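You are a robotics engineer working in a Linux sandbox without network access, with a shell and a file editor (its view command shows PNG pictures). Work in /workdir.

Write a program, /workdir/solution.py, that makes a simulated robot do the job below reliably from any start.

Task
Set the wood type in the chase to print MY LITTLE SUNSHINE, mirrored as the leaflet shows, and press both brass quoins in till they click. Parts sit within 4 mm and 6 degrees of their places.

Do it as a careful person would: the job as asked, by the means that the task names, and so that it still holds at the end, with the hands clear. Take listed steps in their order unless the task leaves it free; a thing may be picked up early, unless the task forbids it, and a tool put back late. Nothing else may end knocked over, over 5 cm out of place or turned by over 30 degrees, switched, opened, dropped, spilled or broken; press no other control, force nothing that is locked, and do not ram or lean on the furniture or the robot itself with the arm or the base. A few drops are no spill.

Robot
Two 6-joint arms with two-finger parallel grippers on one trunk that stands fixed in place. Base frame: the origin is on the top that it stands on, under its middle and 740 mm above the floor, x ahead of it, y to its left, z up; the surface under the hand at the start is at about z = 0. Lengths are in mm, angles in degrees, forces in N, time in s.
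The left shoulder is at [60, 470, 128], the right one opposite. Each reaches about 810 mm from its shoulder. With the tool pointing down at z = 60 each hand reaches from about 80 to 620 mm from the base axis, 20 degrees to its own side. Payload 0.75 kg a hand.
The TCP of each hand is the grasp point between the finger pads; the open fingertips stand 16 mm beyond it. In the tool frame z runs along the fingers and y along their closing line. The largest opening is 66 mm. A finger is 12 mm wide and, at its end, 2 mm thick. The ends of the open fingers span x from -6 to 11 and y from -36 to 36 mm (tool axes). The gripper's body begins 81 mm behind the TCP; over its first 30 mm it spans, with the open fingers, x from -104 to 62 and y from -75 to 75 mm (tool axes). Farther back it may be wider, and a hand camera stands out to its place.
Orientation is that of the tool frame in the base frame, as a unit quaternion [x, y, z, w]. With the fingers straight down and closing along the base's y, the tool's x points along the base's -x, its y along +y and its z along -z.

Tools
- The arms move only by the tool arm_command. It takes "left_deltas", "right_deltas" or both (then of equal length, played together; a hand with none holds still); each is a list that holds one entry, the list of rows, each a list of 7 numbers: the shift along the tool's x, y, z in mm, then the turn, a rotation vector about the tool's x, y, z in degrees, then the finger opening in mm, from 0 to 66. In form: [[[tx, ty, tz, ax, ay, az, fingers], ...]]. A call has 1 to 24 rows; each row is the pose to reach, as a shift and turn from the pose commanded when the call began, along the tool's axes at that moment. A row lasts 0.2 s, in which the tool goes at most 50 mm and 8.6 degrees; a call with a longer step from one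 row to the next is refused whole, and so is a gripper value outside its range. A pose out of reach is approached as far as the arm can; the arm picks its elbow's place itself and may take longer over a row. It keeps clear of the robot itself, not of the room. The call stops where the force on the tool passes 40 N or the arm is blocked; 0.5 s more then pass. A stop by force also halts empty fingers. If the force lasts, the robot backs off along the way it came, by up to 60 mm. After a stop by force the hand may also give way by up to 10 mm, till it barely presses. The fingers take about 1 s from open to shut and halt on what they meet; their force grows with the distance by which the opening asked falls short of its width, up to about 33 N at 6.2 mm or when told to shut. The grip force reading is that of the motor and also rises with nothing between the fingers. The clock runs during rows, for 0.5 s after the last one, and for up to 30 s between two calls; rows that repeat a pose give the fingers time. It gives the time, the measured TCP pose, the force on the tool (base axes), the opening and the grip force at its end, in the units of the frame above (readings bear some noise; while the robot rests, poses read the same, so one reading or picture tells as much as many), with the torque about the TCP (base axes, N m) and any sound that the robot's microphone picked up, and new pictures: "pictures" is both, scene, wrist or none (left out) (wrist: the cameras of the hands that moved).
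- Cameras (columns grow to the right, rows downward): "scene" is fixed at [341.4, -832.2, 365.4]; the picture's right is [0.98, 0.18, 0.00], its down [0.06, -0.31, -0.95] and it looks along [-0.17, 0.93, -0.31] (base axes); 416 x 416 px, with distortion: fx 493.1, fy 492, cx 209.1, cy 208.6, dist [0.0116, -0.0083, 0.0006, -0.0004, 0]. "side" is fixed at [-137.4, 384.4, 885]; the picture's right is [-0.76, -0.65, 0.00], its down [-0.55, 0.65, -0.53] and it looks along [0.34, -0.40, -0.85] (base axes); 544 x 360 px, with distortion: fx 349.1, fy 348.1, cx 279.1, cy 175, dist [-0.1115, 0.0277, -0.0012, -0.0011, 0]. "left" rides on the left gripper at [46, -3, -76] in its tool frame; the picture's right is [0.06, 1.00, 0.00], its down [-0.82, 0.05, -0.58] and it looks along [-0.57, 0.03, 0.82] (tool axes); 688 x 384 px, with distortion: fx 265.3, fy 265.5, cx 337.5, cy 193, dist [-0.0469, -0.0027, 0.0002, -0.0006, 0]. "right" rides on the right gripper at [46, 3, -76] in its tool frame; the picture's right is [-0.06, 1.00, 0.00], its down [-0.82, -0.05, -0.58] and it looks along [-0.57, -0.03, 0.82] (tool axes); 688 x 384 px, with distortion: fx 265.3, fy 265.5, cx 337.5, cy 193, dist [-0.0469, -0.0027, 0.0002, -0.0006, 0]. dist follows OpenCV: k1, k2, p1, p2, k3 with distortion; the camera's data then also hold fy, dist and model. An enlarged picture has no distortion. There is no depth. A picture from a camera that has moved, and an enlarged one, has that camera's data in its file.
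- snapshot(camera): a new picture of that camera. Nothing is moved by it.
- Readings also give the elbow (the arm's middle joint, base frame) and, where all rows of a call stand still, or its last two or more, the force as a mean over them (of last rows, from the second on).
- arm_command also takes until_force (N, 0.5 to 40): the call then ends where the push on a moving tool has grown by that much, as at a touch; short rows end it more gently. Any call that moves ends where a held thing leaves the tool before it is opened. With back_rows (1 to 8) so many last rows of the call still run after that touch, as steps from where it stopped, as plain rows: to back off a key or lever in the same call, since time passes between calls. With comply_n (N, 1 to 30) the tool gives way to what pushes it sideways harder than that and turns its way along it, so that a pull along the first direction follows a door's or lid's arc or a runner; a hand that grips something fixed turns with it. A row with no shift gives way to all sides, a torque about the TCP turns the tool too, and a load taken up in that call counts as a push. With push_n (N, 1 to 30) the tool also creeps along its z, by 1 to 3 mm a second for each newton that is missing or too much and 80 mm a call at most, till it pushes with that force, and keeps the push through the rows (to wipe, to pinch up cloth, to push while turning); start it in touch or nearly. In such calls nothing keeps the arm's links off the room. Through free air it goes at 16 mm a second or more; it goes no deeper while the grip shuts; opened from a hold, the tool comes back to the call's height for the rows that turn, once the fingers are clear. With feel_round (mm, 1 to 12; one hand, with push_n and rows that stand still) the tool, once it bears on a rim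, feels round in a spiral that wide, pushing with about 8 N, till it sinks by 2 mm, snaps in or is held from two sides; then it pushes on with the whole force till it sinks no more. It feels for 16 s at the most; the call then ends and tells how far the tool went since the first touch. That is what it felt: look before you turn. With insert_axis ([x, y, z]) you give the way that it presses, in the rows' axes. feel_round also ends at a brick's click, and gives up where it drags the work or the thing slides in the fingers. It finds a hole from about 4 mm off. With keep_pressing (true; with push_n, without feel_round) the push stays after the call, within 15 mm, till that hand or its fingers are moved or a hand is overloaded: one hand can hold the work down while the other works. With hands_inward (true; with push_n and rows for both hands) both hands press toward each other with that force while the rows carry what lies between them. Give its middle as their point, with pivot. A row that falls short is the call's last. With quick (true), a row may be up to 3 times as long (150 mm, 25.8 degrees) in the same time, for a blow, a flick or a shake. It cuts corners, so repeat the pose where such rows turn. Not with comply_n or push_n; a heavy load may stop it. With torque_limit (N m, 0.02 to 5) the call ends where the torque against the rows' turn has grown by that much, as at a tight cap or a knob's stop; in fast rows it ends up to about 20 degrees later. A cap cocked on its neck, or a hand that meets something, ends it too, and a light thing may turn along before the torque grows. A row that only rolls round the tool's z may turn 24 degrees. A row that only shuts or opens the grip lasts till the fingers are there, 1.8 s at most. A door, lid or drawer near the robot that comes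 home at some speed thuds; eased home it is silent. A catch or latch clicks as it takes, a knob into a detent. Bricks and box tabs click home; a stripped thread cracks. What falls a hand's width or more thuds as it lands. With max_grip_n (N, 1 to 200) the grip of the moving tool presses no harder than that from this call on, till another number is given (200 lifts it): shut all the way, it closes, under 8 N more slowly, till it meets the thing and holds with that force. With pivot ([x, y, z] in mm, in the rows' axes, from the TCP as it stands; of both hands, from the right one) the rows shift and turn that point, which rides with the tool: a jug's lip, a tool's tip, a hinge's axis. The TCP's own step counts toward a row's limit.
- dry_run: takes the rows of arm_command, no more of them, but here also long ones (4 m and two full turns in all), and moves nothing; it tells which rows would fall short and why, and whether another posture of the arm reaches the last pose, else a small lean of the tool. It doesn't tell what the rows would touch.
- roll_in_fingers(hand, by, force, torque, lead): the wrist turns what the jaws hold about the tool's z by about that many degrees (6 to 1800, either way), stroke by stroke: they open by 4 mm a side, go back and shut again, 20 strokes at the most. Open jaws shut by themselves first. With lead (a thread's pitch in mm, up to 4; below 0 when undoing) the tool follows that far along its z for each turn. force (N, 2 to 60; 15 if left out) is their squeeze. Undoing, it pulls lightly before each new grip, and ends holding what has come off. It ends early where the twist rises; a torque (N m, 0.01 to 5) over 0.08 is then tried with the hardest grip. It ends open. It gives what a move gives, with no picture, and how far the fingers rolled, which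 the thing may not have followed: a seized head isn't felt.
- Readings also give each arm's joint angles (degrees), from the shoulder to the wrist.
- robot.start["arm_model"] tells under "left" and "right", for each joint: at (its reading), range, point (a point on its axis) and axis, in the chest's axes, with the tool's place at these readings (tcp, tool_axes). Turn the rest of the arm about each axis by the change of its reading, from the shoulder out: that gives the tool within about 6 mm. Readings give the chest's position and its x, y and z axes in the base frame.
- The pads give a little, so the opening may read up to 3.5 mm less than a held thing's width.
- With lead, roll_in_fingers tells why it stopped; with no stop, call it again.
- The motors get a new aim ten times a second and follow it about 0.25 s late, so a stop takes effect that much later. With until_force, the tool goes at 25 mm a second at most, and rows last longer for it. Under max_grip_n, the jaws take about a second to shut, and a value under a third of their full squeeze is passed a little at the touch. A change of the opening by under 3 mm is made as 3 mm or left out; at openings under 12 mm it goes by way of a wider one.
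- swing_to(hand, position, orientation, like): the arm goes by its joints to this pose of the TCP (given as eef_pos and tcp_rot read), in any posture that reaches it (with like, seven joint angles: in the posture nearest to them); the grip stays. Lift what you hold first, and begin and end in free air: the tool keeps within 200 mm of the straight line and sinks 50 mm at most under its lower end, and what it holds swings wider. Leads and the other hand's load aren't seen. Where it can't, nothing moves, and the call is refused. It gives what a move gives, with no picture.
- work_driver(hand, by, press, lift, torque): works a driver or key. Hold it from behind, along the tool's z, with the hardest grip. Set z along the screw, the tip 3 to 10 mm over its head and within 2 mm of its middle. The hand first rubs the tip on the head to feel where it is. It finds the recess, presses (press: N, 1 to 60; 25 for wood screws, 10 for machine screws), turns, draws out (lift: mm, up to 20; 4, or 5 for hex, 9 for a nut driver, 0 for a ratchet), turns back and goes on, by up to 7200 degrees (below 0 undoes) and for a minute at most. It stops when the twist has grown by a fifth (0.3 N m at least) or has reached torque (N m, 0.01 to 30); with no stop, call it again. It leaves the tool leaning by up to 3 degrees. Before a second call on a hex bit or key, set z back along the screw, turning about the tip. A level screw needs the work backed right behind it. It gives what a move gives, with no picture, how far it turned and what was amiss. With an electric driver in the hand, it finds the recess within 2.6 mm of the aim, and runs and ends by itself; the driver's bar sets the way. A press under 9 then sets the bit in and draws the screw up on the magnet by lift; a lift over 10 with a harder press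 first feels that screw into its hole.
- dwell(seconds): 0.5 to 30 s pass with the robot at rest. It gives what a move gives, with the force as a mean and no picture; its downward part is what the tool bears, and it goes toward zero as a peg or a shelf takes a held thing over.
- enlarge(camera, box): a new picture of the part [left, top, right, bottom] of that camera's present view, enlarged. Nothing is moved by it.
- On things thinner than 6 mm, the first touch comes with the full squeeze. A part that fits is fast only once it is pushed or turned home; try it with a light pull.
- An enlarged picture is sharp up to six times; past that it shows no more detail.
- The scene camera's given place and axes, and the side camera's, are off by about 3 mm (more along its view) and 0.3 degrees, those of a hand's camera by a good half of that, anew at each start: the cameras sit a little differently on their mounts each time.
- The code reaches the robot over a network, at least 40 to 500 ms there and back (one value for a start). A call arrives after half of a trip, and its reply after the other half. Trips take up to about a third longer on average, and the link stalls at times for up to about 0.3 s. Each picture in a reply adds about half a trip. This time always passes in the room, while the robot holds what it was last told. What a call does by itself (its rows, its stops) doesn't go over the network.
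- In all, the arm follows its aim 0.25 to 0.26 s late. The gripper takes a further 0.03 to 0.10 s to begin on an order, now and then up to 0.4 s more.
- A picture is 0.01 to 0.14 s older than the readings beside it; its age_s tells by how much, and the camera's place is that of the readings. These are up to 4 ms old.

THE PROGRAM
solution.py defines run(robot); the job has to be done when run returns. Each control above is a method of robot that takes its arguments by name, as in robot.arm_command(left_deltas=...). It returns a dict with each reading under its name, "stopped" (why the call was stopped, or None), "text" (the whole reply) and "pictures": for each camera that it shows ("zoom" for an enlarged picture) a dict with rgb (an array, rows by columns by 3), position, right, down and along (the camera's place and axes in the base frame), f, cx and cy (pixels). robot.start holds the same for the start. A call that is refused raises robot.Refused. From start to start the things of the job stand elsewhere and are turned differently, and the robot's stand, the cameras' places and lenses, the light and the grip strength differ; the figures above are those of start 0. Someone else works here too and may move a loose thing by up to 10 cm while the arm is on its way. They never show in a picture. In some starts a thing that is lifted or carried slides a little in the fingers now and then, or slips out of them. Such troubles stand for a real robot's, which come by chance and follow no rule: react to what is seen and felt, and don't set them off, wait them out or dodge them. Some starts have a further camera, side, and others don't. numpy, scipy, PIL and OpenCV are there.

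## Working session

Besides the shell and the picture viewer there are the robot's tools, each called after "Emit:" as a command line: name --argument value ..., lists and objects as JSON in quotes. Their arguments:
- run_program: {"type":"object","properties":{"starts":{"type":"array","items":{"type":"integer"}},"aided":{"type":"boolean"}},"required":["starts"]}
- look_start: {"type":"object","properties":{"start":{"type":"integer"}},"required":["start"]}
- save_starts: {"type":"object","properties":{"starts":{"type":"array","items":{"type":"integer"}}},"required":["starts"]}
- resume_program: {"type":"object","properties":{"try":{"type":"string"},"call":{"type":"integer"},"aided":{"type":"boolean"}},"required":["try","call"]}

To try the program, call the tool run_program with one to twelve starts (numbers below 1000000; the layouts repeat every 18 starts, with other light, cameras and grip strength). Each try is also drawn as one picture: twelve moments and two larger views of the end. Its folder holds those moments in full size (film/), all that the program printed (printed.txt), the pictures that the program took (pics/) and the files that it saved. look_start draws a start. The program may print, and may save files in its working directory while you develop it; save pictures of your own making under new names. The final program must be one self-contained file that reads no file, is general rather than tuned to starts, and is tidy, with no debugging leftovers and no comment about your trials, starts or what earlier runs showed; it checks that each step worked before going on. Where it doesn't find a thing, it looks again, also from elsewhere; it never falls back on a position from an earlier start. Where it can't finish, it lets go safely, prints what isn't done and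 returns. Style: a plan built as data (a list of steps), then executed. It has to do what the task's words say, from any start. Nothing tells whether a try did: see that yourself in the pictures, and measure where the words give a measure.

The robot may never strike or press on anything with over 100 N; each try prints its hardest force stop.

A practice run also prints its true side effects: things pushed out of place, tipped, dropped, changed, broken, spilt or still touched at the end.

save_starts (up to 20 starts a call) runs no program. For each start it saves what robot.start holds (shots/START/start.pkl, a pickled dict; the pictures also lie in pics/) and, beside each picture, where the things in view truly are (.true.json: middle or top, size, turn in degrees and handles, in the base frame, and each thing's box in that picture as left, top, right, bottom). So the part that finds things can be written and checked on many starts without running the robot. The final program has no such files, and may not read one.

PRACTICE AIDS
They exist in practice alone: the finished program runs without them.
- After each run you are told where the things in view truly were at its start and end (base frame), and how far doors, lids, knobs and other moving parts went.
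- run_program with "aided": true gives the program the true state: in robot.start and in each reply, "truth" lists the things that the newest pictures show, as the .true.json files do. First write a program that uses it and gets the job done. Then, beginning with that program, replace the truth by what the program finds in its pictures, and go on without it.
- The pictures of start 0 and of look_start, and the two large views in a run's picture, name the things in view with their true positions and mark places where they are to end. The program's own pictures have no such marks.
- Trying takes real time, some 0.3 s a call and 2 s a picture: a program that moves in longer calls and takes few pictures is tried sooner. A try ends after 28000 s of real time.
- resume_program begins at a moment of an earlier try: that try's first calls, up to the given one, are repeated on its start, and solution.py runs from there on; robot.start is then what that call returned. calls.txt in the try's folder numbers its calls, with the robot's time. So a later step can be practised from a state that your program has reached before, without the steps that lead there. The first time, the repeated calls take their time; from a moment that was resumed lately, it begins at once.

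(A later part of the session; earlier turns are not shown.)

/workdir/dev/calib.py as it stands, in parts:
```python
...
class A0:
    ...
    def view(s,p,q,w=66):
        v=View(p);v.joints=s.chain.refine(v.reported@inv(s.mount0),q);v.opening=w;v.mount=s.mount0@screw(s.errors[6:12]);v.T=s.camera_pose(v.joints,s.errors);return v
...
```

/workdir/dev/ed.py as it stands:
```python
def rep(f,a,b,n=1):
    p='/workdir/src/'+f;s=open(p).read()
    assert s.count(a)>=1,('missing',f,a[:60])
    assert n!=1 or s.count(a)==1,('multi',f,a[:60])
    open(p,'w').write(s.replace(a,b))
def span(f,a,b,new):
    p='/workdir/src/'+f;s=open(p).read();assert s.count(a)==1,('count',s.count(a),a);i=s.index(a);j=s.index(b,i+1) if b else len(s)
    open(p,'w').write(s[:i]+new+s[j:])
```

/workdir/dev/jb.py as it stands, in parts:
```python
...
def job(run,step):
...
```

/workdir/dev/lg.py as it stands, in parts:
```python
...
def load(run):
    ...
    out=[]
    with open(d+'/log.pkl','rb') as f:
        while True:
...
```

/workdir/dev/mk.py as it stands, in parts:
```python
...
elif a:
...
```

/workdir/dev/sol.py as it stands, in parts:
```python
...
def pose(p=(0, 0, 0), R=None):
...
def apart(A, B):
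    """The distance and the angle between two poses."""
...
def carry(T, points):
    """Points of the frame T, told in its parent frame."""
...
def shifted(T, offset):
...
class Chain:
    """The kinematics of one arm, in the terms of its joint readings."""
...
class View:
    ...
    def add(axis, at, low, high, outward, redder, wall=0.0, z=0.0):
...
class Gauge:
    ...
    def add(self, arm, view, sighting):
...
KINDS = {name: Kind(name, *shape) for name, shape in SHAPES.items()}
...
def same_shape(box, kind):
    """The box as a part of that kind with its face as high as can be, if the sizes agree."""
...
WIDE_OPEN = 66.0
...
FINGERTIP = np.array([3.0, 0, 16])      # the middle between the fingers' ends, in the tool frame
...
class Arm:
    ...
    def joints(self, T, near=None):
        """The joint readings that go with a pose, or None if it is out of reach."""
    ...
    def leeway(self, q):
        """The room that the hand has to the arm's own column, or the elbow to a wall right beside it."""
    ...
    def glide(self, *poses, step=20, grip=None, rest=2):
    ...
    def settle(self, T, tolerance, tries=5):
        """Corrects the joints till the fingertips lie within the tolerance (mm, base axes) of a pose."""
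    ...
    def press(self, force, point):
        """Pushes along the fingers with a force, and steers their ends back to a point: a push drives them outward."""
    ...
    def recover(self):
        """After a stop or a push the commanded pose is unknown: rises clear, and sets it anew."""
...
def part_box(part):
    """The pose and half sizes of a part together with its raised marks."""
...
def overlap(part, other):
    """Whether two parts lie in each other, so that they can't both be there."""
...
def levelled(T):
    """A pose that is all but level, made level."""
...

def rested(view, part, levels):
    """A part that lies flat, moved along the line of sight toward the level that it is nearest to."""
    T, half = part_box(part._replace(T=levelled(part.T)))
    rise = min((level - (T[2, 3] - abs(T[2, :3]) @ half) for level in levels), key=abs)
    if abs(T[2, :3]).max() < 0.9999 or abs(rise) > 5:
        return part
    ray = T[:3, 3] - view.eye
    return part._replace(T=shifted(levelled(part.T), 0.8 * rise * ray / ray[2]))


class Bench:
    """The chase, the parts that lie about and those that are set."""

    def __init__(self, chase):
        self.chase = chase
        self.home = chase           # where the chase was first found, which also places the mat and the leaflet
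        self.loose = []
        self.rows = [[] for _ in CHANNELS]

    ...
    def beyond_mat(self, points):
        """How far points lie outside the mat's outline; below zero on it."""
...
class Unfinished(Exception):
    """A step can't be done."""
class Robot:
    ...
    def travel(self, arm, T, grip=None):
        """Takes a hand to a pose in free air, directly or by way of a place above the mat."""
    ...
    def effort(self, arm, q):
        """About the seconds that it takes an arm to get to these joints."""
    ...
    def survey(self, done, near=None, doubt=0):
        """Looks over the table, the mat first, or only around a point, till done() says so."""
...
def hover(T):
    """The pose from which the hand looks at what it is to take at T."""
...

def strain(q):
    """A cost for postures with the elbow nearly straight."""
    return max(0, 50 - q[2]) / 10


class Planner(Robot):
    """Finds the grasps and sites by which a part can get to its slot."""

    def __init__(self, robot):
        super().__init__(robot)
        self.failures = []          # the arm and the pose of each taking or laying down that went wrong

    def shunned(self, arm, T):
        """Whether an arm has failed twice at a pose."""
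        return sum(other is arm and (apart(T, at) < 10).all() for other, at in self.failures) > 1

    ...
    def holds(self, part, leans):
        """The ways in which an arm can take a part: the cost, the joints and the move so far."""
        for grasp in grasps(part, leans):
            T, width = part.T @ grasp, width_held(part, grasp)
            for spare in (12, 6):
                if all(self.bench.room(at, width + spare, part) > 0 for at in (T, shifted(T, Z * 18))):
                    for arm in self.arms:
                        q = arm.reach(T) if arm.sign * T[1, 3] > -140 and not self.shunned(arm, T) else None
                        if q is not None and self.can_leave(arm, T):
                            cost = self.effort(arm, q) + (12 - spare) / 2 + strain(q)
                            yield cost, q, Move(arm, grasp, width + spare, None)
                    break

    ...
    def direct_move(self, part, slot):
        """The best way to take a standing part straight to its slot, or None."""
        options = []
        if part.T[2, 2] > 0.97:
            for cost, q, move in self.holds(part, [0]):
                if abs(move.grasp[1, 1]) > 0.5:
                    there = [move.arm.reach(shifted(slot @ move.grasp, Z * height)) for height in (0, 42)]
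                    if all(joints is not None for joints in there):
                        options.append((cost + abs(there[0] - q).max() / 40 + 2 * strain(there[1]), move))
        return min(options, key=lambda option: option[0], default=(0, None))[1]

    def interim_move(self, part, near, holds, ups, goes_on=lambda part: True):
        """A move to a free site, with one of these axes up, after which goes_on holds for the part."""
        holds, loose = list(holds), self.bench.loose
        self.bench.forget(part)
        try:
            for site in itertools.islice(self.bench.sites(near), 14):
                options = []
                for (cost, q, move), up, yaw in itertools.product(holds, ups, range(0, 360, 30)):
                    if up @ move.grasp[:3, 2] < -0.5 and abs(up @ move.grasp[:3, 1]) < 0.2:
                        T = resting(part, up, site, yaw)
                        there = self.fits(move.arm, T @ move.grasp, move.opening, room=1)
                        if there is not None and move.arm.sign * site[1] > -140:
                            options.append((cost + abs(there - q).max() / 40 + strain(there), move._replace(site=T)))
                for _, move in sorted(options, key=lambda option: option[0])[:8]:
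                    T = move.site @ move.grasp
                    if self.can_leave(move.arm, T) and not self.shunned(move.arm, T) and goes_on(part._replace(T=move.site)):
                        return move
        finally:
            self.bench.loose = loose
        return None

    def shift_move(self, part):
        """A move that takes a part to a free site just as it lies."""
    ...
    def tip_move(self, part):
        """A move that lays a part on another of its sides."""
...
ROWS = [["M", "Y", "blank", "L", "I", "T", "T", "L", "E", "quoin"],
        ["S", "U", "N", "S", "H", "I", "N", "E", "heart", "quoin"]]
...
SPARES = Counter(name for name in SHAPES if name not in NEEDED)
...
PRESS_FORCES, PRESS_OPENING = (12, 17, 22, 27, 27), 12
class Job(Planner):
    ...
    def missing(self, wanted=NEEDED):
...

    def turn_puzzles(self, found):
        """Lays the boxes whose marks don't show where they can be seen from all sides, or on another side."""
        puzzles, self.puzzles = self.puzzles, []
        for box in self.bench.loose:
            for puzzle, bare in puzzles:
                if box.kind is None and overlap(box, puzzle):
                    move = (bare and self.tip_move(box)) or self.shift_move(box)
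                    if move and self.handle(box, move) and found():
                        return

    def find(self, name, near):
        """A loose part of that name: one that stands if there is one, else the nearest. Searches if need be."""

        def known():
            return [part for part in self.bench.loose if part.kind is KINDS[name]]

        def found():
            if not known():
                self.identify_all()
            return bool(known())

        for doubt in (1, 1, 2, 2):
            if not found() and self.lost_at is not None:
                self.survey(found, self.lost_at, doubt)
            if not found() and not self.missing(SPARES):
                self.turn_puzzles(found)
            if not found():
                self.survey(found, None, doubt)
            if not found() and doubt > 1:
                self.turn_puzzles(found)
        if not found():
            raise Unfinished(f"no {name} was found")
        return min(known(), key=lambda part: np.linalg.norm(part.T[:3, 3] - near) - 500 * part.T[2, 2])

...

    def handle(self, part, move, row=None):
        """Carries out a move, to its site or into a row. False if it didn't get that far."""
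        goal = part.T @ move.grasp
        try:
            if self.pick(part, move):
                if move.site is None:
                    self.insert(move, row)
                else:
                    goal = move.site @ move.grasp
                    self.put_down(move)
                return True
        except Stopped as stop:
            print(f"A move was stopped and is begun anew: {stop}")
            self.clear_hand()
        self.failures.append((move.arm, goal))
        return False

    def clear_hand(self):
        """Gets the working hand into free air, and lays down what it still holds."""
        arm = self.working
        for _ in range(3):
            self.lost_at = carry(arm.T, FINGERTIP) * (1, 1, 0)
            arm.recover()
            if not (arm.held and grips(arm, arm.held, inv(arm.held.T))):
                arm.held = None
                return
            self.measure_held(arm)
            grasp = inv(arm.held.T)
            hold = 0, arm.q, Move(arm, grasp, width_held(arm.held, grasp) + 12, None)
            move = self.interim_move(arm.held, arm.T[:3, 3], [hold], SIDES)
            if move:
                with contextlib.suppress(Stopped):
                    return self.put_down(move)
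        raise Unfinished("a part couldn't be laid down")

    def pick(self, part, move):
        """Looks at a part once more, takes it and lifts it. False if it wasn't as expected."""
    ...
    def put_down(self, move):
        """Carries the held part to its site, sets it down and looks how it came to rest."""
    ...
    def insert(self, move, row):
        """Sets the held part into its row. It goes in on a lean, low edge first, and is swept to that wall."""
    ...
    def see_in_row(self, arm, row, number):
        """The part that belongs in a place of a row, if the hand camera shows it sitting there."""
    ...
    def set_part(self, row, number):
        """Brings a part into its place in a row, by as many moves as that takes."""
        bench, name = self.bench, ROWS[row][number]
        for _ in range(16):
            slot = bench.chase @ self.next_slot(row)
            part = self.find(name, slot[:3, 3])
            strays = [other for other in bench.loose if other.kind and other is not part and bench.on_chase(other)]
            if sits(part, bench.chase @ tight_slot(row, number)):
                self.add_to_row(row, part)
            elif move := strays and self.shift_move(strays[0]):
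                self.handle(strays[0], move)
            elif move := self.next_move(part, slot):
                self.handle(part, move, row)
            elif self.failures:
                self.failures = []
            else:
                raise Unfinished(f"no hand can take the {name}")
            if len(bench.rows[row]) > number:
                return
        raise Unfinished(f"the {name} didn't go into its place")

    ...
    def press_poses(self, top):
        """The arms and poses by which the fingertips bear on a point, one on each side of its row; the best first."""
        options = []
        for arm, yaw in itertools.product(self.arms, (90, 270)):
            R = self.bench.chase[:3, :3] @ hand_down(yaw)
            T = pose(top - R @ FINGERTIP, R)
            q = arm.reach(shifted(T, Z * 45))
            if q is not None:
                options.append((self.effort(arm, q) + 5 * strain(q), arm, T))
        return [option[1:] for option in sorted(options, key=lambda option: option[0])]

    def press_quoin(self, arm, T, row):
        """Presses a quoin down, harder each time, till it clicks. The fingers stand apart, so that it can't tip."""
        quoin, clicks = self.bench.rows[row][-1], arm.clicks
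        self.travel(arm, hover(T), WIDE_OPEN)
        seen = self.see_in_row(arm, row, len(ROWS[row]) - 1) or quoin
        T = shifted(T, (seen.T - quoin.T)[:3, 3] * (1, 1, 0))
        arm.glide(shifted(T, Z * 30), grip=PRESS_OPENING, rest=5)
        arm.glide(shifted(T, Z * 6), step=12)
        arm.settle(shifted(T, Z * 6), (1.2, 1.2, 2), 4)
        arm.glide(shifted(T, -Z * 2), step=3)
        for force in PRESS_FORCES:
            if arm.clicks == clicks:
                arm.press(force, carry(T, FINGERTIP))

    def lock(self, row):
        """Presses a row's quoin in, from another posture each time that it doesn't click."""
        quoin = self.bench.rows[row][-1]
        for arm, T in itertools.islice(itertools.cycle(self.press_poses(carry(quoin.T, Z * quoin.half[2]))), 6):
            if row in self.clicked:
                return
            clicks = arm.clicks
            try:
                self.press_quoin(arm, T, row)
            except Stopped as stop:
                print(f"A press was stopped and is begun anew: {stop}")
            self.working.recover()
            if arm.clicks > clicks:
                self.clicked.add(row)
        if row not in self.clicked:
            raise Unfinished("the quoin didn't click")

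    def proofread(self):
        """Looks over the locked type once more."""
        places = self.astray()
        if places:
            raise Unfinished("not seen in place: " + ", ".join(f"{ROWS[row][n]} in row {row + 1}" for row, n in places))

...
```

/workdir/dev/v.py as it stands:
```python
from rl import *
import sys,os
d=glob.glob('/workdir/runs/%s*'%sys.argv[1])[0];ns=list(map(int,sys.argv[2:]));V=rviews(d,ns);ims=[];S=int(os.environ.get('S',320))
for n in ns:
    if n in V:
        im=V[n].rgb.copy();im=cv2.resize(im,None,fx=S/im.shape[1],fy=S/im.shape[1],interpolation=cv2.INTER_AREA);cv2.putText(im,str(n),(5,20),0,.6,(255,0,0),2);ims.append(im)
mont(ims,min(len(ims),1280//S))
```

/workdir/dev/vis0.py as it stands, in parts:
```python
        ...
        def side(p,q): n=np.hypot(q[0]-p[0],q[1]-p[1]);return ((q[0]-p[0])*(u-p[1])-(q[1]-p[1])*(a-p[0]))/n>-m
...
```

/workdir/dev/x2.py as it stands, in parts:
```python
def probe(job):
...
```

```bash
cd /workdir; W=150 dev/tr.sh 023_start49 51 125 | grep -v "scan" | cut -c1-120 | tail -42
```

```text
74 obs left (<H [205.9 289.4 18] t0 y-82 s0.65 m0.94>) cpu1.9
75 obs left (None) cpu1.2
76 obs left (<None [221.1 -143 17.7] t0 y-124 h[21.1 21.7 21.7] s0.82 m0.00>) cpu2.7
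79 obs left (<A [212 216.5 18] t0 y3 s0.98 m0.98>) 
80 obs left (<R [272.1 272 18.1] t0 y-3 s0.94 m0.98>) 
81 obs left (<L [256.9 230.6 18.1] t0 y159 s0.98 m0.98>) 
82 obs left (<I [311.2 290.8 18.2] t0 y-19 s0.91 m0.98>) 
83 obs left (None) 
87 obs right (None) cpu1.6
88 obs right (<M [245.9 -337.8 17.9] t0 y45 s0.89 m0.97>) 
89 obs right (None) 
90 obs right (None) 
91 obs right (<None [186.5 -358 10.6] t0 y-138 h[13.6 21.4 21.3] s1.00 m0.00>) 
92 obs right (<None [347.8 -326.7 20.7] t40 y-101 h[21.3 21.7 12.5] s0.86 m0.00>) cpu1.6
95 obs right (None) 
96 obs right (<None [154.5 -357.5 17.3] t0 y118 h[16.5 21 21.3] s0.94 m0.00>) 
97 obs right (<S [218.7 -142.1 17.9] t0 y-123 s0.93 m0.94>) 
98 obs right (<E [97 -302.5 18] t0 y30 s0.90 m0.97>) 
99 obs right (<T [145.8 -196 18] t0 y123 s1.00 m0.99>) 
99 identify <None [186.5 -358 10.6] t0 y-138 h[13.6 21.4 21.3] s1.00 m0.00>
101 obs right (<None [186.1 -357.1 10.4] t0 y-139 h[13.6 21.6 20.4] s0.88 m0.00>) 
103 obs right (<None [186.8 -357.3 10.2] t0 y-137 h[13.7 21.7 20.1] s0.90 m0.00>) 
103 identify -> (<None [186.8 -357.3 10.2] t0 y-137 h[13.7 21.7 20.1] s0.90 m0.00> False) cpu1.3
103 identify <None [154.5 -357.5 17.3] t0 y118 h[16.5 21 21.3] s0.94 m0.00>
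105 obs right (<None [153.9 -363.1 10.9] t0 y119 h[16.9 21.4 21.9] s0.95 m0.00>) 
107 obs right (<None [152.5 -361.9 10.7] t0 y118 h[17.1 21.6 21.5] s1.00 m0.00>) 
110 obs right (<N [152.3 -363.3 11.3] t90 y-66 s0.89 m0.93>) 
110 identify -> (<N [152.3 -363.3 11.3] t90 y-66 s0.89 m0.93> False) cpu1.9
110 identify <None [347.8 -326.7 20.7] t40 y-101 h[21.3 21.7 12.5] s0.86 m0.00>
112 obs right (None) 
112 identify -> (None False) 
112 identify <None [308.1 85.3 14.9] t0 y143 h[20 21.9 16.1] s0.98 m0.00>
114 obs right (<None [308.8 82.9 14.8] t0 y143 h[19.8 21.8 16.1] s0.91 m0.00>) 
118 obs left (<quoin [307.2 87.6 15.1] t90 y-38 s0.85 m0.96>) 
118 identify -> (<quoin [307.2 87.6 15.1] t90 y-38 s0.85 m0.96> False) cpu1.0
118 identify <None [34 118 7.1] t0 y136 h[21.6 21.7 13.7] s0.86 m0.00>
120 obs left (<None [34 119.2 7] t0 y135 h[21.5 21.8 13.9] s0.93 m0.00>) 
122 obs left (<None [36.4 117.6 6.9] t0 y135 h[21.4 22 13.7] s0.95 m0.00>) 
125 obs left (<L [31.1 117.4 6.9] t90 y-45 s0.88 m0.96>) 
125 identify -> (<L [31.1 117.4 6.9] t90 y-45 s0.88 m0.96> False) cpu2.1
125 === step 2 set M in row 1 wall 244
125 next <M -> <right ax[0 1 0] z[0 0 -1] o34 siteNone> 
```

```bash
cd /workdir; W=170 dev/tr.sh 023_start49 1402 1442 1 | grep -v -e "glide" ; for r in 023_start41 023_start37; do echo $r;  W=170 dev/tr.sh $r $(grep "=== step 23" runs/$r/trace.txt | awk '{print $1}') $(grep "=== step 25" runs/$r/trace.txt | awk '{print $1}') 1 | grep -v -e glide -e settle; done
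```

```text
1402 see_in_row left 1 9 -> <quoin [119.7 50.9 19.3] t0 y-1 s0.82 m0.93> 
1402 === step 23 press the quoin of row 1 in wall 2870
1402 lock 0
1404 see_in_row left 0 9 -> <quoin [167.7 44.1 19.3] t0 y-0 s0.77 m0.95> 
1410 settle T[167.7 41.1 51.3] (1.2 1.2 2) 4 -> False off[0.2 0.4 -2.2] 
1412 press 12 [167.7 44.1 29.3] -> None tip[167.8 43.5 26.7] F[0.9, -5.7, 16.1] 
1413 press 17 [167.7 44.1 29.3] -> None tip[168 43.4 26.7] F[0.8, -5.2, 20.4] 
1414 press 22 [167.7 44.1 29.3] -> None tip[168 43.2 26.6] F[1.5, -5.4, 27.8] 
1415 press 27 [167.7 44.1 29.3] -> None tip[168 42.9 26.6] F[2.2, -3.9, 31.5] 
1416 press 27 [167.7 44.1 29.3] -> None tip[168 42.8 26.7] F[3.2, -10.8, 31.2] 
1416 recover
1422 see_in_row right 0 9 -> <quoin [167.8 44.9 19.8] t0 y-0 s0.84 m0.96> 
1424 settle T[167.8 47.9 51.3] (1.2 1.2 2) 4 -> True off[0.1 0.1 -1] 
1426 press 12 [167.8 44.9 29.3] -> None tip[168 46.1 27.7] F[1.5, 14.2, 17.0] 
1427 TEXT ['heard: snap']
1427 press 17 [167.8 44.9 29.3] -> None tip[168.3 46.5 27.9] F[1.3, 13.5, 20.8] 
1427 recover
1430 === step 24 press the quoin of row 2 in wall 3008
1430 lock 1
1432 see_in_row right 1 9 -> <quoin [120.4 51.1 20.3] t0 y-0 s0.58 m0.95> 
1437 settle T[120.4 54.1 51.3] (1.2 1.2 2) 4 -> True off[0.1 1.1 1.1] 
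1439 TEXT ['heard: snap']
1439 press 12 [120.4 51.1 29.3] -> None tip[120.4 52.3 27.8] F[1.2, 17.1, 16.1] 
1439 recover
1442 === step 25 proofread wall 3041
1442 proofread
023_start41
784 see_in_row left 1 9 -> <quoin [215.2 54.3 20.1] t0 y0 s0.90 m0.95> 
784 === step 23 press the quoin of row 1 in wall 1437
784 lock 0
786 see_in_row left 0 9 -> <quoin [262.7 47.4 19.4] t0 y0 s0.80 m0.94> 
791 press 12 [262.7 47.4 30.1] -> None tip[262 47.4 28.9] F[0.7, 4.5, 16.6] 
792 TEXT ['heard: snap']
792 press 17 [262.7 47.4 30.1] -> None tip[262.1 47.2 27.8] F[0.4, -1.1, 20.4] 
792 recover
795 === step 24 press the quoin of row 2 in wall 1472
795 lock 1
797 see_in_row left 1 9 -> <quoin [215.4 53.7 20.2] t0 y0 s0.85 m0.95> 
802 press 12 [215.4 53.7 30.1] -> None tip[215.6 54 28.7] F[2.2, -2.4, 15.9] 
803 press 17 [215.4 53.7 30.1] -> None tip[215.7 53.6 28.6] F[0.6, -1.7, 21.0] 
804 TEXT ['heard: snap']
804 press 22 [215.4 53.7 30.1] -> None tip[215.7 53.7 27.9] F[1.1, 0.7, 25.0] 
804 recover
807 === step 25 proofread wall 1515
807 proofread
023_start37
746 see_in_row right 1 9 -> <quoin [121.9 52.5 20.8] t0 y0 s0.93 m0.95> 
746 === step 23 press the quoin of row 1 in wall 1316
746 lock 0
748 see_in_row right 0 9 -> <quoin [169.8 45.9 20.2] t0 y0 s0.85 m0.97> 
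756 press 12 [169.8 45.9 29.3] -> None tip[169.9 45.5 30.2] F[2.9, 8.8, 16.4] 
757 TEXT ['heard: snap']
757 press 17 [169.8 45.9 29.3] -> None tip[170.2 45.5 29.5] F[1.9, 2.0, 20.8] 
757 recover
760 === step 24 press the quoin of row 2 in wall 1352
760 lock 1
762 see_in_row right 1 9 -> <quoin [121.8 53 20.7] t0 y0 s0.88 m0.96> 
767 TEXT ['heard: snap']
767 press 12 [121.8 53 30.8] -> None tip[121.2 53.1 29.9] F[0.5, 2.8, 14.9] 
767 recover
770 === step 25 proofread wall 1377
770 proofread
```

```bash
cd /workdir; cat dev/x2.py; cat runs/022_start35/printed.txt | head -60; cat dev/rl.py dev/lg.py dev/jb.py
```

```text
def probe(job):
    arm=job.arms[0];out=[]
    for a in job.arms: a.swing(a.joints(job.rest_pose(a)))
    for name,c,heading,r0 in (('foot',np.array([60,-470,0.]),65,215),('post',np.zeros(3),-80,200),('post',np.zeros(3),-110,200)):
        way=rot(Z*heading)@X
        for yaw in range(0,360,45):
            for lean in (0,25):
                for opening in (34,66):
                    if opening==66 and lean: continue
                    R=rot(np.cross(Z,way)*lean)@hand_down(yaw)
                    Ts=[pose(c+way*(r0-6*i)+Z*9-R@FINGERTIP,R) for i in range(22)]
                    q=arm.joints(shifted(Ts[0],Z*80))
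                    if q is None or abs(q[5])>170: continue
                    o=inv(arm.chain.forward(arm.aim))
                    rows=[[*map(float,unscrew(o@T)),opening] for T in [shifted(Ts[0],Z*120)]+Ts]
                    if arm.grip!=opening: arm.send([arm.aim]*5,opening)
                    try: r=job.robot.dry_run(right_deltas=[rows])
                    except job.robot.Refused as e: say('REF',e);continue
                    out.append((name,heading,yaw,lean,opening,Ts,r['text']));say(name,heading,yaw,lean,opening,r['text'][:400])
    pickle.dump(out,open('probe.pkl','wb'))
EDIT=lambda p:[('probe',probe,())]
All steps are done.
from lg import *;from sol import *
import time
np.set_printoptions(suppress=True,precision=1,linewidth=200)
def unflat(p): return None if p is None else Part(p[0] and KINDS[p[0]],*p[1:])
def rviews(run,only=None):
    L=load(run);out={}
    for a,b in zip(L,L[1:]):
        if b['name']=='view' and a['name'] in('snapshot','enlarge') and (only is None or a['n'] in only):
            v=View(dec(list(a['r']['pictures'].values())[0]));k=b['kw'];v.T,v.mount,v.opening=k['T'],k['mount'],k['opening'];v.side=k['side'];v.held=unflat(k['held']);v.zoom=a['name']=='enlarge'
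            j=k['job'];v.bench=Bench(j['chase']);v.bench.loose=[unflat(p) for p in j['loose']];v.bench.rows=[[unflat(p) for p in r] for r in j['rows']];out[a['n']]=v
    return out
def drawbox(im,v,T,half,col=(0,255,0)):
    for al,f,s in zip(EDGE_ALONG,EDGE_FACES,facing(half,carry(inv(T),v.eye))):
        if s.max()>0:
            m=f.sum(0)*half;p=v.project(carry(T,[m-al*half,m+al*half]))
            cv2.line(im,*[tuple(int(x) for x in q*16) for q in p],col,1,cv2.LINE_AA,4)
def crop(im,v,m,mm=24,px=150):
    c=v.project(m);s=v.scale(m)*mm*2/px
    return cv2.warpAffine(im,np.array([[s,0,c[0]-s*px/2],[0,s,c[1]-s*px/2]]),(px,px),flags=cv2.INTER_AREA|cv2.WARP_INVERSE_MAP)
def tile(v,m,p=None,txt='',mm=26,px=110,gain=1):
    im=v.rgb.copy() if gain==1 else np.clip(v.rgb*float(gain),0,255).astype(np.uint8)
    if p: drawbox(im,v,p.T,p.half)
    im=crop(im,v,m,mm,px);cv2.putText(im,txt,(2,11),0,.4,(255,0,0),1);return im
def sh(x): return 'None' if x is None else '<%s %s tilt%.0f h%s s%.2f m%.2f>'%(x.kind and x.kind.name,x.T[:3,3],angle(x.T[:3,:3]@upward(x.T),Z),'' if x.kind else x.half*2,x.share,x.match)
import re
def observations(run):
    d=glob.glob('/workdir/runs/%03d_*'%run)[0] if isinstance(run,int) else run
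    for l in open(d+'/trace.txt'):
        m=re.match(r'\s*(\d+)\s+\S+\s+observe \w+ \[([^\]]*)\]()',l)
        if m: yield int(m[1]),np.array(m[2].split(),float),int(m[3] or 9),l
import pickle, numpy as np, cv2, glob
np.set_printoptions(suppress=True,precision=2,linewidth=200)
def load(run):
    d=glob.glob(f'/workdir/runs/{int(run):03d}_*')[0] if not isinstance(run,str) or run.isdigit() else run
    out=[]
    with open(d+'/log.pkl','rb') as f:
        while True:
            try: out.append(pickle.load(f))
            except (EOFError,pickle.UnpicklingError): break
    return out
def dec(p):
    q={k:v for k,v in p.items() if k!='png'}; q['rgb']=cv2.imdecode(p['png'],1)[:,:,::-1].copy(); return q
def pics(L,tag=None):
    return [(e,c,dec(p)) for e in L if tag is None or e['tag']==tag for c,p in e['r']['pictures'].items()]
def mont(ims,cols,fn='/workdir/dev/a.png',scale=1,rgb=True):
    ims=[np.ascontiguousarray(i if i.ndim==3 else np.dstack([i]*3)) for i in ims]
    H=max(i.shape[0] for i in ims);W=max(i.shape[1] for i in ims)
    ims=[cv2.copyMakeBorder(i,0,H-i.shape[0],0,W-i.shape[1],0) for i in ims]
    while len(ims)%cols: ims.append(ims[0]*0)
    M=np.vstack([np.hstack(ims[i:i+cols]) for i in range(0,len(ims),cols)])
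    if scale!=1: M=cv2.resize(M,None,fx=scale,fy=scale,interpolation=cv2.INTER_AREA if scale<1 else cv2.INTER_CUBIC)
    cv2.imwrite(fn,M[:,:,::-1] if rgb else M)
from rl import *
def job(run,step):
    d=glob.glob('/workdir/runs/%03d_*'%run)[0]
    st=pickle.load(open(d+'/start.pkl','rb'))
    for p in st['pictures'].values(): p['rgb']=np.zeros((384,688,3),np.uint8)
    class R: start=st
    j=Job(R);s=pickle.load(open(d+'/st%02d.pkl'%step,'rb'))['job']
    for a,x in zip(j.arms,s['arms']): vars(a).update(x);a.held=unflat(x['held'])
    j.bench.chase=j.bench.home=s['chase'];j.bench.loose=[unflat(p) for p in s['loose']];j.bench.rows=[[unflat(p) for p in r] for r in s['rows']];j.working=next((a for a in j.arms if a.side==s['working']),None)
    return j
def why(j,arm,T,op,part):
    pts,needs=hand_points(op);r=j.bench.distance(carry(T,pts),part)-needs;i=r.argmin()
    return 'room %.1f at %s -> %s all %.1f q %s %s'%(r[i],pts[i],carry(T,pts[i]),j.bench.room(T,op,part),arm.joints(T),arm.reach(T) is not None)
```

```bash
cd /workdir/dev; cat > m1.py <<'E'
from jb import *
import re
out=pickle.load(open('../runs/022_start35/probe.pkl','rb'))
j=job(22,0);a=j.arms[0]
for name,heading,yaw,lean,opening,Ts,text in out:
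    if name!='foot': continue
    rows=[int(x) for x in re.findall(r'row (\d+): the arm would meet',text)]
    first=min(rows) if rows else None
    if first is None: print(yaw,lean,opening,'none',text[:200]);continue
    T=Ts[max(first-2,0)];q=a.joints(T)
    print(yaw,lean,opening,first,'r',215-6*(first-2),'leeway',None if q is None else '%.0f'%a.leeway(q),q)
print(out[0][-1])
L=load('../runs/023_start49')
j=job(23,0) if 0 else None
for e in L:
    if e['n'] in(169,389) and e['name']=='arm_command':
        print(e['kw'],e['r']['right_eef_pos'],e['r']['right_joint angles'],e['r']['right_tcp_rot'])
        q=np.array(e['r']['right_joint angles'])[Chain.JOINTS];print(a.leeway(q))
E
python m1.py
```

```text
0 0 34 13 r 149 leeway -20 [ 63.9 -25.  157.    0.   48.1  63.8]
0 0 66 10 r 167 leeway -2 [ 64.  -20.8 153.9   0.1  46.9  63.9]
0 25 34 18 r 119 leeway -7 [ 64.2  -7.8 147.8  -0.3  65.1  64.4]
45 0 34 14 r 143 leeway -24 [ 64.6 -26.1 157.7   0.   48.5  19.5]
45 0 66 14 r 143 leeway -24 [ 64.6 -26.1 157.7   0.   48.5  19.5]
45 25 34 19 r 113 leeway -12 [ 64.7  -8.5 148.7  -0.1  64.8  19.7]
90 0 34 15 r 137 leeway -30 [ 65.5 -27.7 158.7  -0.   49.  -24.5]
90 0 66 14 r 143 leeway -24 [ 65.5 -26.2 157.7  -0.   48.5 -24.5]
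90 25 34 20 r 107 leeway -18 [ 65.4  -9.6 149.9   0.1  64.8 -24.8]
135 0 34 12 r 155 leeway -14 [ 66.  -23.6 156.   -0.1  47.6 -69. ]
135 0 66 10 r 167 leeway -2 [ 66.  -20.8 154.   -0.1  46.9 -69. ]
135 25 34 17 r 125 leeway -2 [ 65.7  -6.9 146.7   0.3  65.2 -69.5]
180 0 34 13 r 149 leeway -22 [  66.1  -25.7  157.4   -0.1   48.2 -113.9]
180 0 66 10 r 167 leeway -4 [  65.9  -21.4  154.4   -0.1   47.  -114.1]
180 25 34 none right hand would fall short: row 1, 2, 3, 4, 5, 6, 7, 8, 9, 10, 11, 12, 13, 14, 15, 16, 17, 18, 19, 20, 21, 22, 23 (row 1: joint 6 at its end (1 is at the shoulder); short by 62.0 mm and 68.0 degrees;
225 0 34 none right hand would fall short: row 1, 2, 3, 4, 5, 6, 7, 8, 9, 10, 11, 12, 13, 14, 15, 16, 17, 18, 19, 20, 21, 22, 23 (row 1: joint 6 at its end (1 is at the shoulder); short by 24.0 mm and 20.0 degrees;
225 0 66 none right hand would fall short: row 1, 2, 3, 4, 5, 6, 7, 8, 9, 10, 11, 12, 13, 14, 15, 16, 17, 18, 19, 20, 21, 22, 23 (row 1: joint 6 at its end (1 is at the shoulder); short by 24.0 mm and 20.0 degrees;
225 25 34 none right hand would fall short: row 1, 2, 3, 4, 5, 6, 7, 8, 9, 10, 11, 12, 13, 14, 15, 16, 17, 18, 19, 20, 21, 22, 23 (row 1: joint 6 at its end (1 is at the shoulder); short by 29.0 mm and 24.0 degrees;
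270 0 34 14 r 143 leeway -30 [ 64.4 -27.6 158.6   0.   48.9 154.4]
270 0 66 14 r 143 leeway -30 [ 64.4 -27.6 158.6   0.   48.9 154.4]
270 25 34 20 r 107 leeway -23 [ 64.6 -11.1 150.6  -0.2  65.4 154.7]
315 0 34 12 r 155 leeway -16 [ 63.9 -24.1 156.4   0.1  47.7 108.8]
315 0 66 10 r 167 leeway -4 [ 64.  -21.3 154.3   0.1  47.  108.9]
315 25 34 17 r 125 leeway -3 [ 64.2  -7.4 147.   -0.3  65.4 109.4]
right hand would fall short: row 13, 14, 15, 16, 17, 18, 19, 20, 21, 22, 23 (row 13: the arm would meet the robot's body; short by 7.0 mm and 0.0 degrees; no clear posture reaches the last pose from here)
{'right_deltas': [[[1.1421979012886254, -0.33278952473988, 17.170064027859155, 0.7340644314306378, 0.43017737467159695, 0.26623832983767187, 33.736131178888094], [1.9286670136428938, -0.3922782696113387, 31.464826076917888, 0.6473874737404527, 0.46338322997718695, 0.21791289476174566, 33.736131178888094], [2.7583717347506536, -0.4548327686135991, 45.75549277396718, 0.5588984872960782, 0.5099351756872672, -0.024775433921511124, 33.736131178888094], [2.7583717347506536, -0.4548327686135991, 45.75549277396718, 0.5588984872960782, 0.5099351756872672, -0.024775433921511124, 33.736131178888094], [2.7583717347506536, -0.4548327686135991, 45.75549277396718, 0.5588984872960782, 0.5099351756872672, -0.024775433921511124, 33.736131178888094]]]} [201.5, -367.7, 53.7] [25.2, -23.1, 0.0, 149.2, 11.2, 56.8, 64.1] [0.383, 0.92, 0.039, -0.073]
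5.756610749523759
{'right_deltas': [[[2.148082504954232, -0.23123547661961652, 18.25994742260454, 1.0246024505863454, 0.4331747473862587, 0.1979926648629824, 34.14675825794551], [3.8288650540262665, 0.28799820889247485, 32.13460876207935, 0.8267949998876601, 0.47415411417683734, -0.004988236709713323, 34.14675825794551], [5.5521717334448795, 0.800097279699358, 46.004474769330116, 0.6269755427739696, 0.5291645155360216, -0.5760544462991091, 34.14675825794551], [5.5521717334448795, 0.800097279699358, 46.004474769330116, 0.6269755427739696, 0.5291645155360216, -0.5760544462991091, 34.14675825794551], [5.5521717334448795, 0.800097279699358, 46.004474769330116, 0.6269755427739696, 0.5291645155360216, -0.5760544462991091, 34.14675825794551]]]} [201.5, -367.0, 51.9] [25.5, -22.6, 0.0, 149.3, 11.2, 56.1, 64.4] [0.384, 0.92, 0.039, -0.073]
6.692347627545587
```

```bash
cd /workdir/dev; cat ed.py; cat > e1.py <<'E'
from ed import *
span('f_bench','def rested(view','class Bench:','''def rested(view, part, levels):
    """A part that lies flat, moved along the line of sight toward the level that it is nearest to."""
    T, half = part_box(part._replace(T=levelled(part.T)))
    rise = min((level - (T[2, 3] - abs(T[2, :3]) @ half) for level in levels), key=abs)
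    if abs(T[2, :3]).max() < 0.9999 or not -6 < rise < 10:
        return part
    ray = T[:3, 3] - view.eye
    return part._replace(T=shifted(levelled(part.T), (rise - np.clip(0.2 * rise, -0.5, 0.5)) * ray / ray[2]))


''')
span('h_job','def strain(q):','class Planner','''def strain(arm, q):
    """A cost for postures with the elbow nearly straight, or with little leeway."""
    return max(0, 50 - q[2]) / 10 + max(0, 30 - arm.leeway(q)) / 5


''')
rep('h_job','cost = self.effort(arm, q) + (12 - spare) / 2 + strain(q)','cost = self.effort(arm, q) + (12 - spare) / 2 + strain(arm, q)')
rep('h_job','options.append((cost + abs(there[0] - q).max() / 40 + 2 * strain(there[1]), move))','cost += abs(there[0] - q).max() / 40 + 2 * strain(move.arm, there[1])\n                        options.append((cost, move))')
rep('h_job','options.append((cost + abs(there - q).max() / 40 + strain(there), move._replace(site=T)))','cost += abs(there - q).max() / 40 + strain(move.arm, there)\n                            options.append((cost, move._replace(site=T)))')
rep('i_job','5 * strain(q)','5 * strain(arm, q)')
rep('h_job','self.failures = []          # the arm and the pose of each taking or laying down that went wrong','self.tries = []             # the arm and the pose of each miss, and each laying down, for the present slot')
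rep('h_job','''        """Whether an arm has failed twice at a pose."""
        return sum(other is arm and (apart(T, at) < 10).all() for other, at in self.failures) > 1''','''        """Whether an arm has been to a pose twice in vain."""
        return sum(other is arm and (apart(T, at) < 10).all() for other, at in self.tries) > 1''')
span('i_job','    def turn_puzzles(self','    def find(self','''    def puzzle_moves(self, doubt):
        """Moves that lay a box whose marks don't show where it can be seen from all sides, or on another side.

        Unless there is much doubt, the box has to be of the size of a part that is missing."""
        for box in sorted(self.bench.loose, key=lambda box: -box.share):
            bare = [bare for puzzle, bare in self.puzzles if box.kind is None and overlap(box, puzzle)]
            likely = any(same_shape(box, KINDS[name]) for name in self.missing())
            if bare and (likely or (doubt > 2 and self.bench.beyond_mat(box.T[:3, 3]) < 100)):
                if move := (bare[-1] and self.tip_move(box)) or self.shift_move(box):
                    yield box, move

    def turn_puzzles(self, found, doubt):
        for _ in range(5):
            box, move = next(self.puzzle_moves(doubt), (None, None))
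            if move is None:
                break
            self.handle(box, move)
            if found():
                return
        self.puzzles = []

''')
span('i_job','        for doubt in (1, 1, 2, 2):','        if not found():\n            raise','''        for doubt in (1, 1, 2, 3):
            if not found() and self.lost_at is not None:
                self.survey(found, self.lost_at, doubt)
            if not found() and not self.missing(SPARES):
                self.turn_puzzles(found, doubt)
            if not found():
                self.survey(found, None, doubt)
            if not found() and doubt > 1:
                self.turn_puzzles(found, doubt)
''')
span('i_job','    def handle(self','    def clear_hand','''    def handle(self, part, move, row=None):
        """Carries out a move, to its site or into a row, as far as that goes."""
        goal = part.T @ move.grasp
        try:
            if self.pick(part, move):
                if move.site is None:
                    self.insert(move, row)
                else:
                    goal = move.site @ move.grasp
                    self.put_down(move)
        except Stopped as stop:
            print(f"A move was stopped and is begun anew: {stop}")
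            self.clear_hand()
        self.tries.append((move.arm, goal))

''')
rep('i_job','''            elif self.failures:
                self.failures = []''','''            elif self.tries:
                self.tries = []''')
rep('i_job','''        bench, name = self.bench, ROWS[row][number]
        for _ in range(16):''','''        bench, name, self.tries = self.bench, ROWS[row][number], []
        for _ in range(20):''')
span('i_job','    def press_quoin(self','    def proofread','''    def press_quoin(self, arm, T, row):
        """Presses a quoin down, harder each time, till it clicks. The fingers stand apart, so that it can't tip."""
        quoin, clicks = self.bench.rows[row][-1], arm.clicks
        self.travel(arm, hover(T), WIDE_OPEN)
        seen = self.see_in_row(arm, row, len(ROWS[row]) - 1) or quoin
        T = shifted(T, (seen.T - quoin.T)[:3, 3] * (1, 1, 0))
        arm.glide(shifted(T, Z * 30), grip=PRESS_OPENING, rest=5)
        arm.glide(shifted(T, Z * 6), step=12)
        arm.settle(shifted(T, Z * 6), (1.2, 1.2, 2), 4)
        arm.glide(shifted(T, -Z * 2), step=3)
        for force in PRESS_FORCES:
            if arm.clicks == clicks:
                arm.press(force, carry(T, FINGERTIP))

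    def lock(self, row):
        """Presses a row's quoin in. Each time that it doesn't click, the posture or the spot is another."""
        quoin = self.bench.rows[row][-1]
        for aside in (0, 2, -2, 0):
            for arm, T in self.press_poses(carry(quoin.T, (aside, 0, quoin.half[2]))):
                if row in self.clicked:
                    return
                clicks = arm.clicks
                try:
                    self.press_quoin(arm, T, row)
                except Stopped as stop:
                    print(f"A press was stopped and is begun anew: {stop}")
                self.working.recover()
                if arm.clicks > clicks:
                    self.clicked.add(row)
        if row not in self.clicked:
            raise Unfinished("the quoin didn't click")

''')
E
python e1.py; python mk.py; grep -n "failures\|strain(" sol.py
```

```text
def rep(f,a,b,n=1):
    p='/workdir/src/'+f;s=open(p).read()
    assert s.count(a)>=1,('missing',f,a[:60])
    assert n!=1 or s.count(a)==1,('multi',f,a[:60])
    open(p,'w').write(s.replace(a,b))
def span(f,a,b,new):
    p='/workdir/src/'+f;s=open(p).read();assert s.count(a)==1,('count',s.count(a),a);i=s.index(a);j=s.index(b,i+1) if b else len(s)
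    open(p,'w').write(s[:i]+new+s[j:])
1525:def strain(q):
1535:        self.failures = []          # the arm and the pose of each taking or laying down that went wrong
1539:        return sum(other is arm and (apart(T, at) < 10).all() for other, at in self.failures) > 1
1554:                            cost = self.effort(arm, q) + (12 - spare) / 2 + strain(q)
1572:                        options.append((cost + abs(there[0] - q).max() / 40 + 2 * strain(there[1]), move))
1587:                            options.append((cost + abs(there - q).max() / 40 + strain(there), move._replace(site=T)))
1725:        self.failures.append((move.arm, goal))
1930:            elif self.failures:
1931:                self.failures = []
1967:                options.append((self.effort(arm, q) + 5 * strain(q), arm, T))Traceback (most recent call last):
  File "/workdir/dev/e1.py", line 2, in <module>
    span('f_bench','def rested(view','class Bench:','''def rested(view, part, levels):
    ~~~~^^^^^^^^^^^^^^^^^^^^^^^^^^^^^^^^^^^^^^^^^^^^^^^^^^^^^^^^^^^^^^^^^^^^^^^^^^^^^^
        """A part that lies flat, moved along the line of sight toward the level that it is nearest to."""
        ^^^^^^^^^^^^^^^^^^^^^^^^^^^^^^^^^^^^^^^^^^^^^^^^^^^^^^^^^^^^^^^^^^^^^^^^^^^^^^^^^^^^^^^^^^^^^^^^^^
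    ...<7 lines>...
    
    
    ''')
    ^^^^
  File "/workdir/dev/ed.py", line 7, in span
    p='/workdir/src/'+f;s=open(p).read();assert s.count(a)==1,('count',s.count(a),a);i=s.index(a);j=s.index(b,i+1) if b else len(s)
                          ~~~~^^^
FileNotFoundError: [Errno 2] No such file or directory: '/workdir/src/f_bench'
```

```bash
cd /workdir/dev; sed -i "s#p='/workdir/src/'+f;#p='/workdir/src/'+f.replace('.py','')+'.py';#" ed.py; python e1.py; python mk.py; grep -n "failures\|strain(" sol.py; python k5.py 5 17 13; for r in 023_start41 023_start37 023_start53; do echo $r; W=150 ./tr.sh $r | grep -E "STOP|TEXT|survey|clear_hand|turn_puzzles|pick -> False|see_in_row.*None" | head -20; done
```

```text
1525:def strain(arm, q):
1554:                            cost = self.effort(arm, q) + (12 - spare) / 2 + strain(arm, q)
1572:                        cost += abs(there[0] - q).max() / 40 + 2 * strain(move.arm, there[1])
1588:                            cost += abs(there - q).max() / 40 + strain(move.arm, there)
1978:                options.append((self.effort(arm, q) + 5 * strain(arm, q), arm, T))
5 16 M:r Y:r blank:sr L:l I:l T:l T:r L:l E:r quoin:- S:l U:sfl N:r S:l H:l I:l N:r E:- heart:- quoin:- 2s
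17 16 M:sfr Y:r blank:r L:l I:l T:r T:r L:sfl E:r quoin:- S:r U:l N:r S:r H:l I:l N:r E:- heart:- quoin:- 2s
13 16 M:r Y:r blank:sr L:l I:l T:r T:l L:sfl E:l quoin:- S:r U:sl N:r S:r H:l I:l N:sfr E:- heart:- quoin:- 3s
023_start41
48 survey f
187 turn_puzzles f
665 see_in_row left 0 0 -> None 
665 see_in_row left 0 1 -> None 
665 see_in_row left 0 2 -> None 
671 see_in_row left 1 0 -> None 
671 see_in_row left 1 1 -> None 
671 see_in_row left 1 2 -> None 
679 see_in_row left 0 0 -> None 
679 see_in_row left 0 1 -> None 
686 see_in_row right 0 0 -> None 
686 see_in_row right 0 1 -> None 
688 see_in_row right 0 0 -> None 
688 see_in_row right 0 1 -> None 
792 TEXT ['heard: snap']
804 TEXT ['heard: snap']
809 see_in_row left 0 0 -> None 
809 see_in_row left 0 1 -> None 
809 see_in_row left 0 2 -> None 
816 see_in_row left 1 0 -> None 
023_start37
49 survey f
108 turn_puzzles f
108 survey f None 1
619 see_in_row left 0 2 -> None 
757 TEXT ['heard: snap']
767 TEXT ['heard: snap']
772 see_in_row right 0 0 -> None 
772 see_in_row right 0 1 -> None 
780 see_in_row right 1 0 -> None 
780 see_in_row right 1 1 -> None 
780 see_in_row right 1 2 -> None 
789 see_in_row right 0 0 -> None 
789 see_in_row right 0 1 -> None 
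023_start53
50 survey f
194 turn_puzzles f
194 survey f None 1
648 see_in_row left 0 2 -> None 
994 clear_hand
```

```bash
cd /workdir; W=150 dev/tr.sh 023_start41 664 692 | cut -c1-110; python dev/v.py 023_start41 665 678 679 680 685 686 688 690 ; 
```

```text
665 follow_chase left -> False 
665 see_in_row left 0 0 -> None 
665 see_in_row left 0 1 -> None 
665 see_in_row left 0 2 -> None 
666 see_in_row left 0 3 -> <L [262.9 -42.3 20.5] t0 y-0 s0.60 m0.99> 
667 see_in_row left 0 4 -> <I [263.1 -29.4 20.4] t0 y-0 s0.84 m0.98> 
668 see_in_row left 0 5 -> <T [263 -15.2 20.5] t0 y-0 s0.84 m0.96> 
669 see_in_row left 0 6 -> <T [262.8 0.3 20.5] t0 y-0 s0.80 m0.95> 
670 see_in_row left 0 7 -> <L [262.9 15.4 20.5] t0 y-1 s0.80 m0.99> 
671 see_in_row left 0 8 -> <E [262.5 29.9 20.5] t0 y-1 s0.72 m0.94> 
671 see_in_row left 1 0 -> None 
671 see_in_row left 1 1 -> None 
671 see_in_row left 1 2 -> None 
672 see_in_row left 1 3 -> <S [214.9 -45.2 20.7] t0 y0 s0.92 m0.97> 
673 see_in_row left 1 4 -> <H [214.8 -29.1 20.8] t0 y1 s0.68 m0.98> 
674 see_in_row left 1 5 -> <I [215.1 -14.8 20.6] t0 y0 s0.72 m0.98> 
675 see_in_row left 1 6 -> <N [214.4 0.3 20.4] t0 y1 s0.88 m0.98> 
676 see_in_row left 1 7 -> <E [214.1 15.4 20.6] t0 y1 s0.88 m0.96> 
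677 see_in_row left 1 8 -> <heart [214.4 32.9 20.7] t0 y1 s0.84 m0.97> 
679 follow_chase left -> False 
679 see_in_row left 0 0 -> None 
679 see_in_row left 0 1 -> None 
680 see_in_row left 0 2 -> <blank [262 -55.1 20] t0 y-0 s0.93 m0.00> 
681 see_in_row left 1 0 -> <S [214.7 -92 20.7] t0 y1 s0.97 m0.97> 
682 see_in_row left 1 1 -> <U [215 -76.9 20.6] t0 y1 s0.80 m0.99> 
683 see_in_row left 1 2 -> <N [215.3 -60.4 20.6] t0 y0 s0.87 m0.98> 
686 follow_chase right -> True 
686 see_in_row right 0 0 -> None 
686 see_in_row right 0 1 -> None 
688 follow_chase right -> False 
688 see_in_row right 0 0 -> None 
688 see_in_row right 0 1 -> None 
691 follow_chase left -> False 
692 see_in_row left 0 0 -> <M [263.3 -90.4 20.4] t0 y1 s0.76 m0.97> 
```

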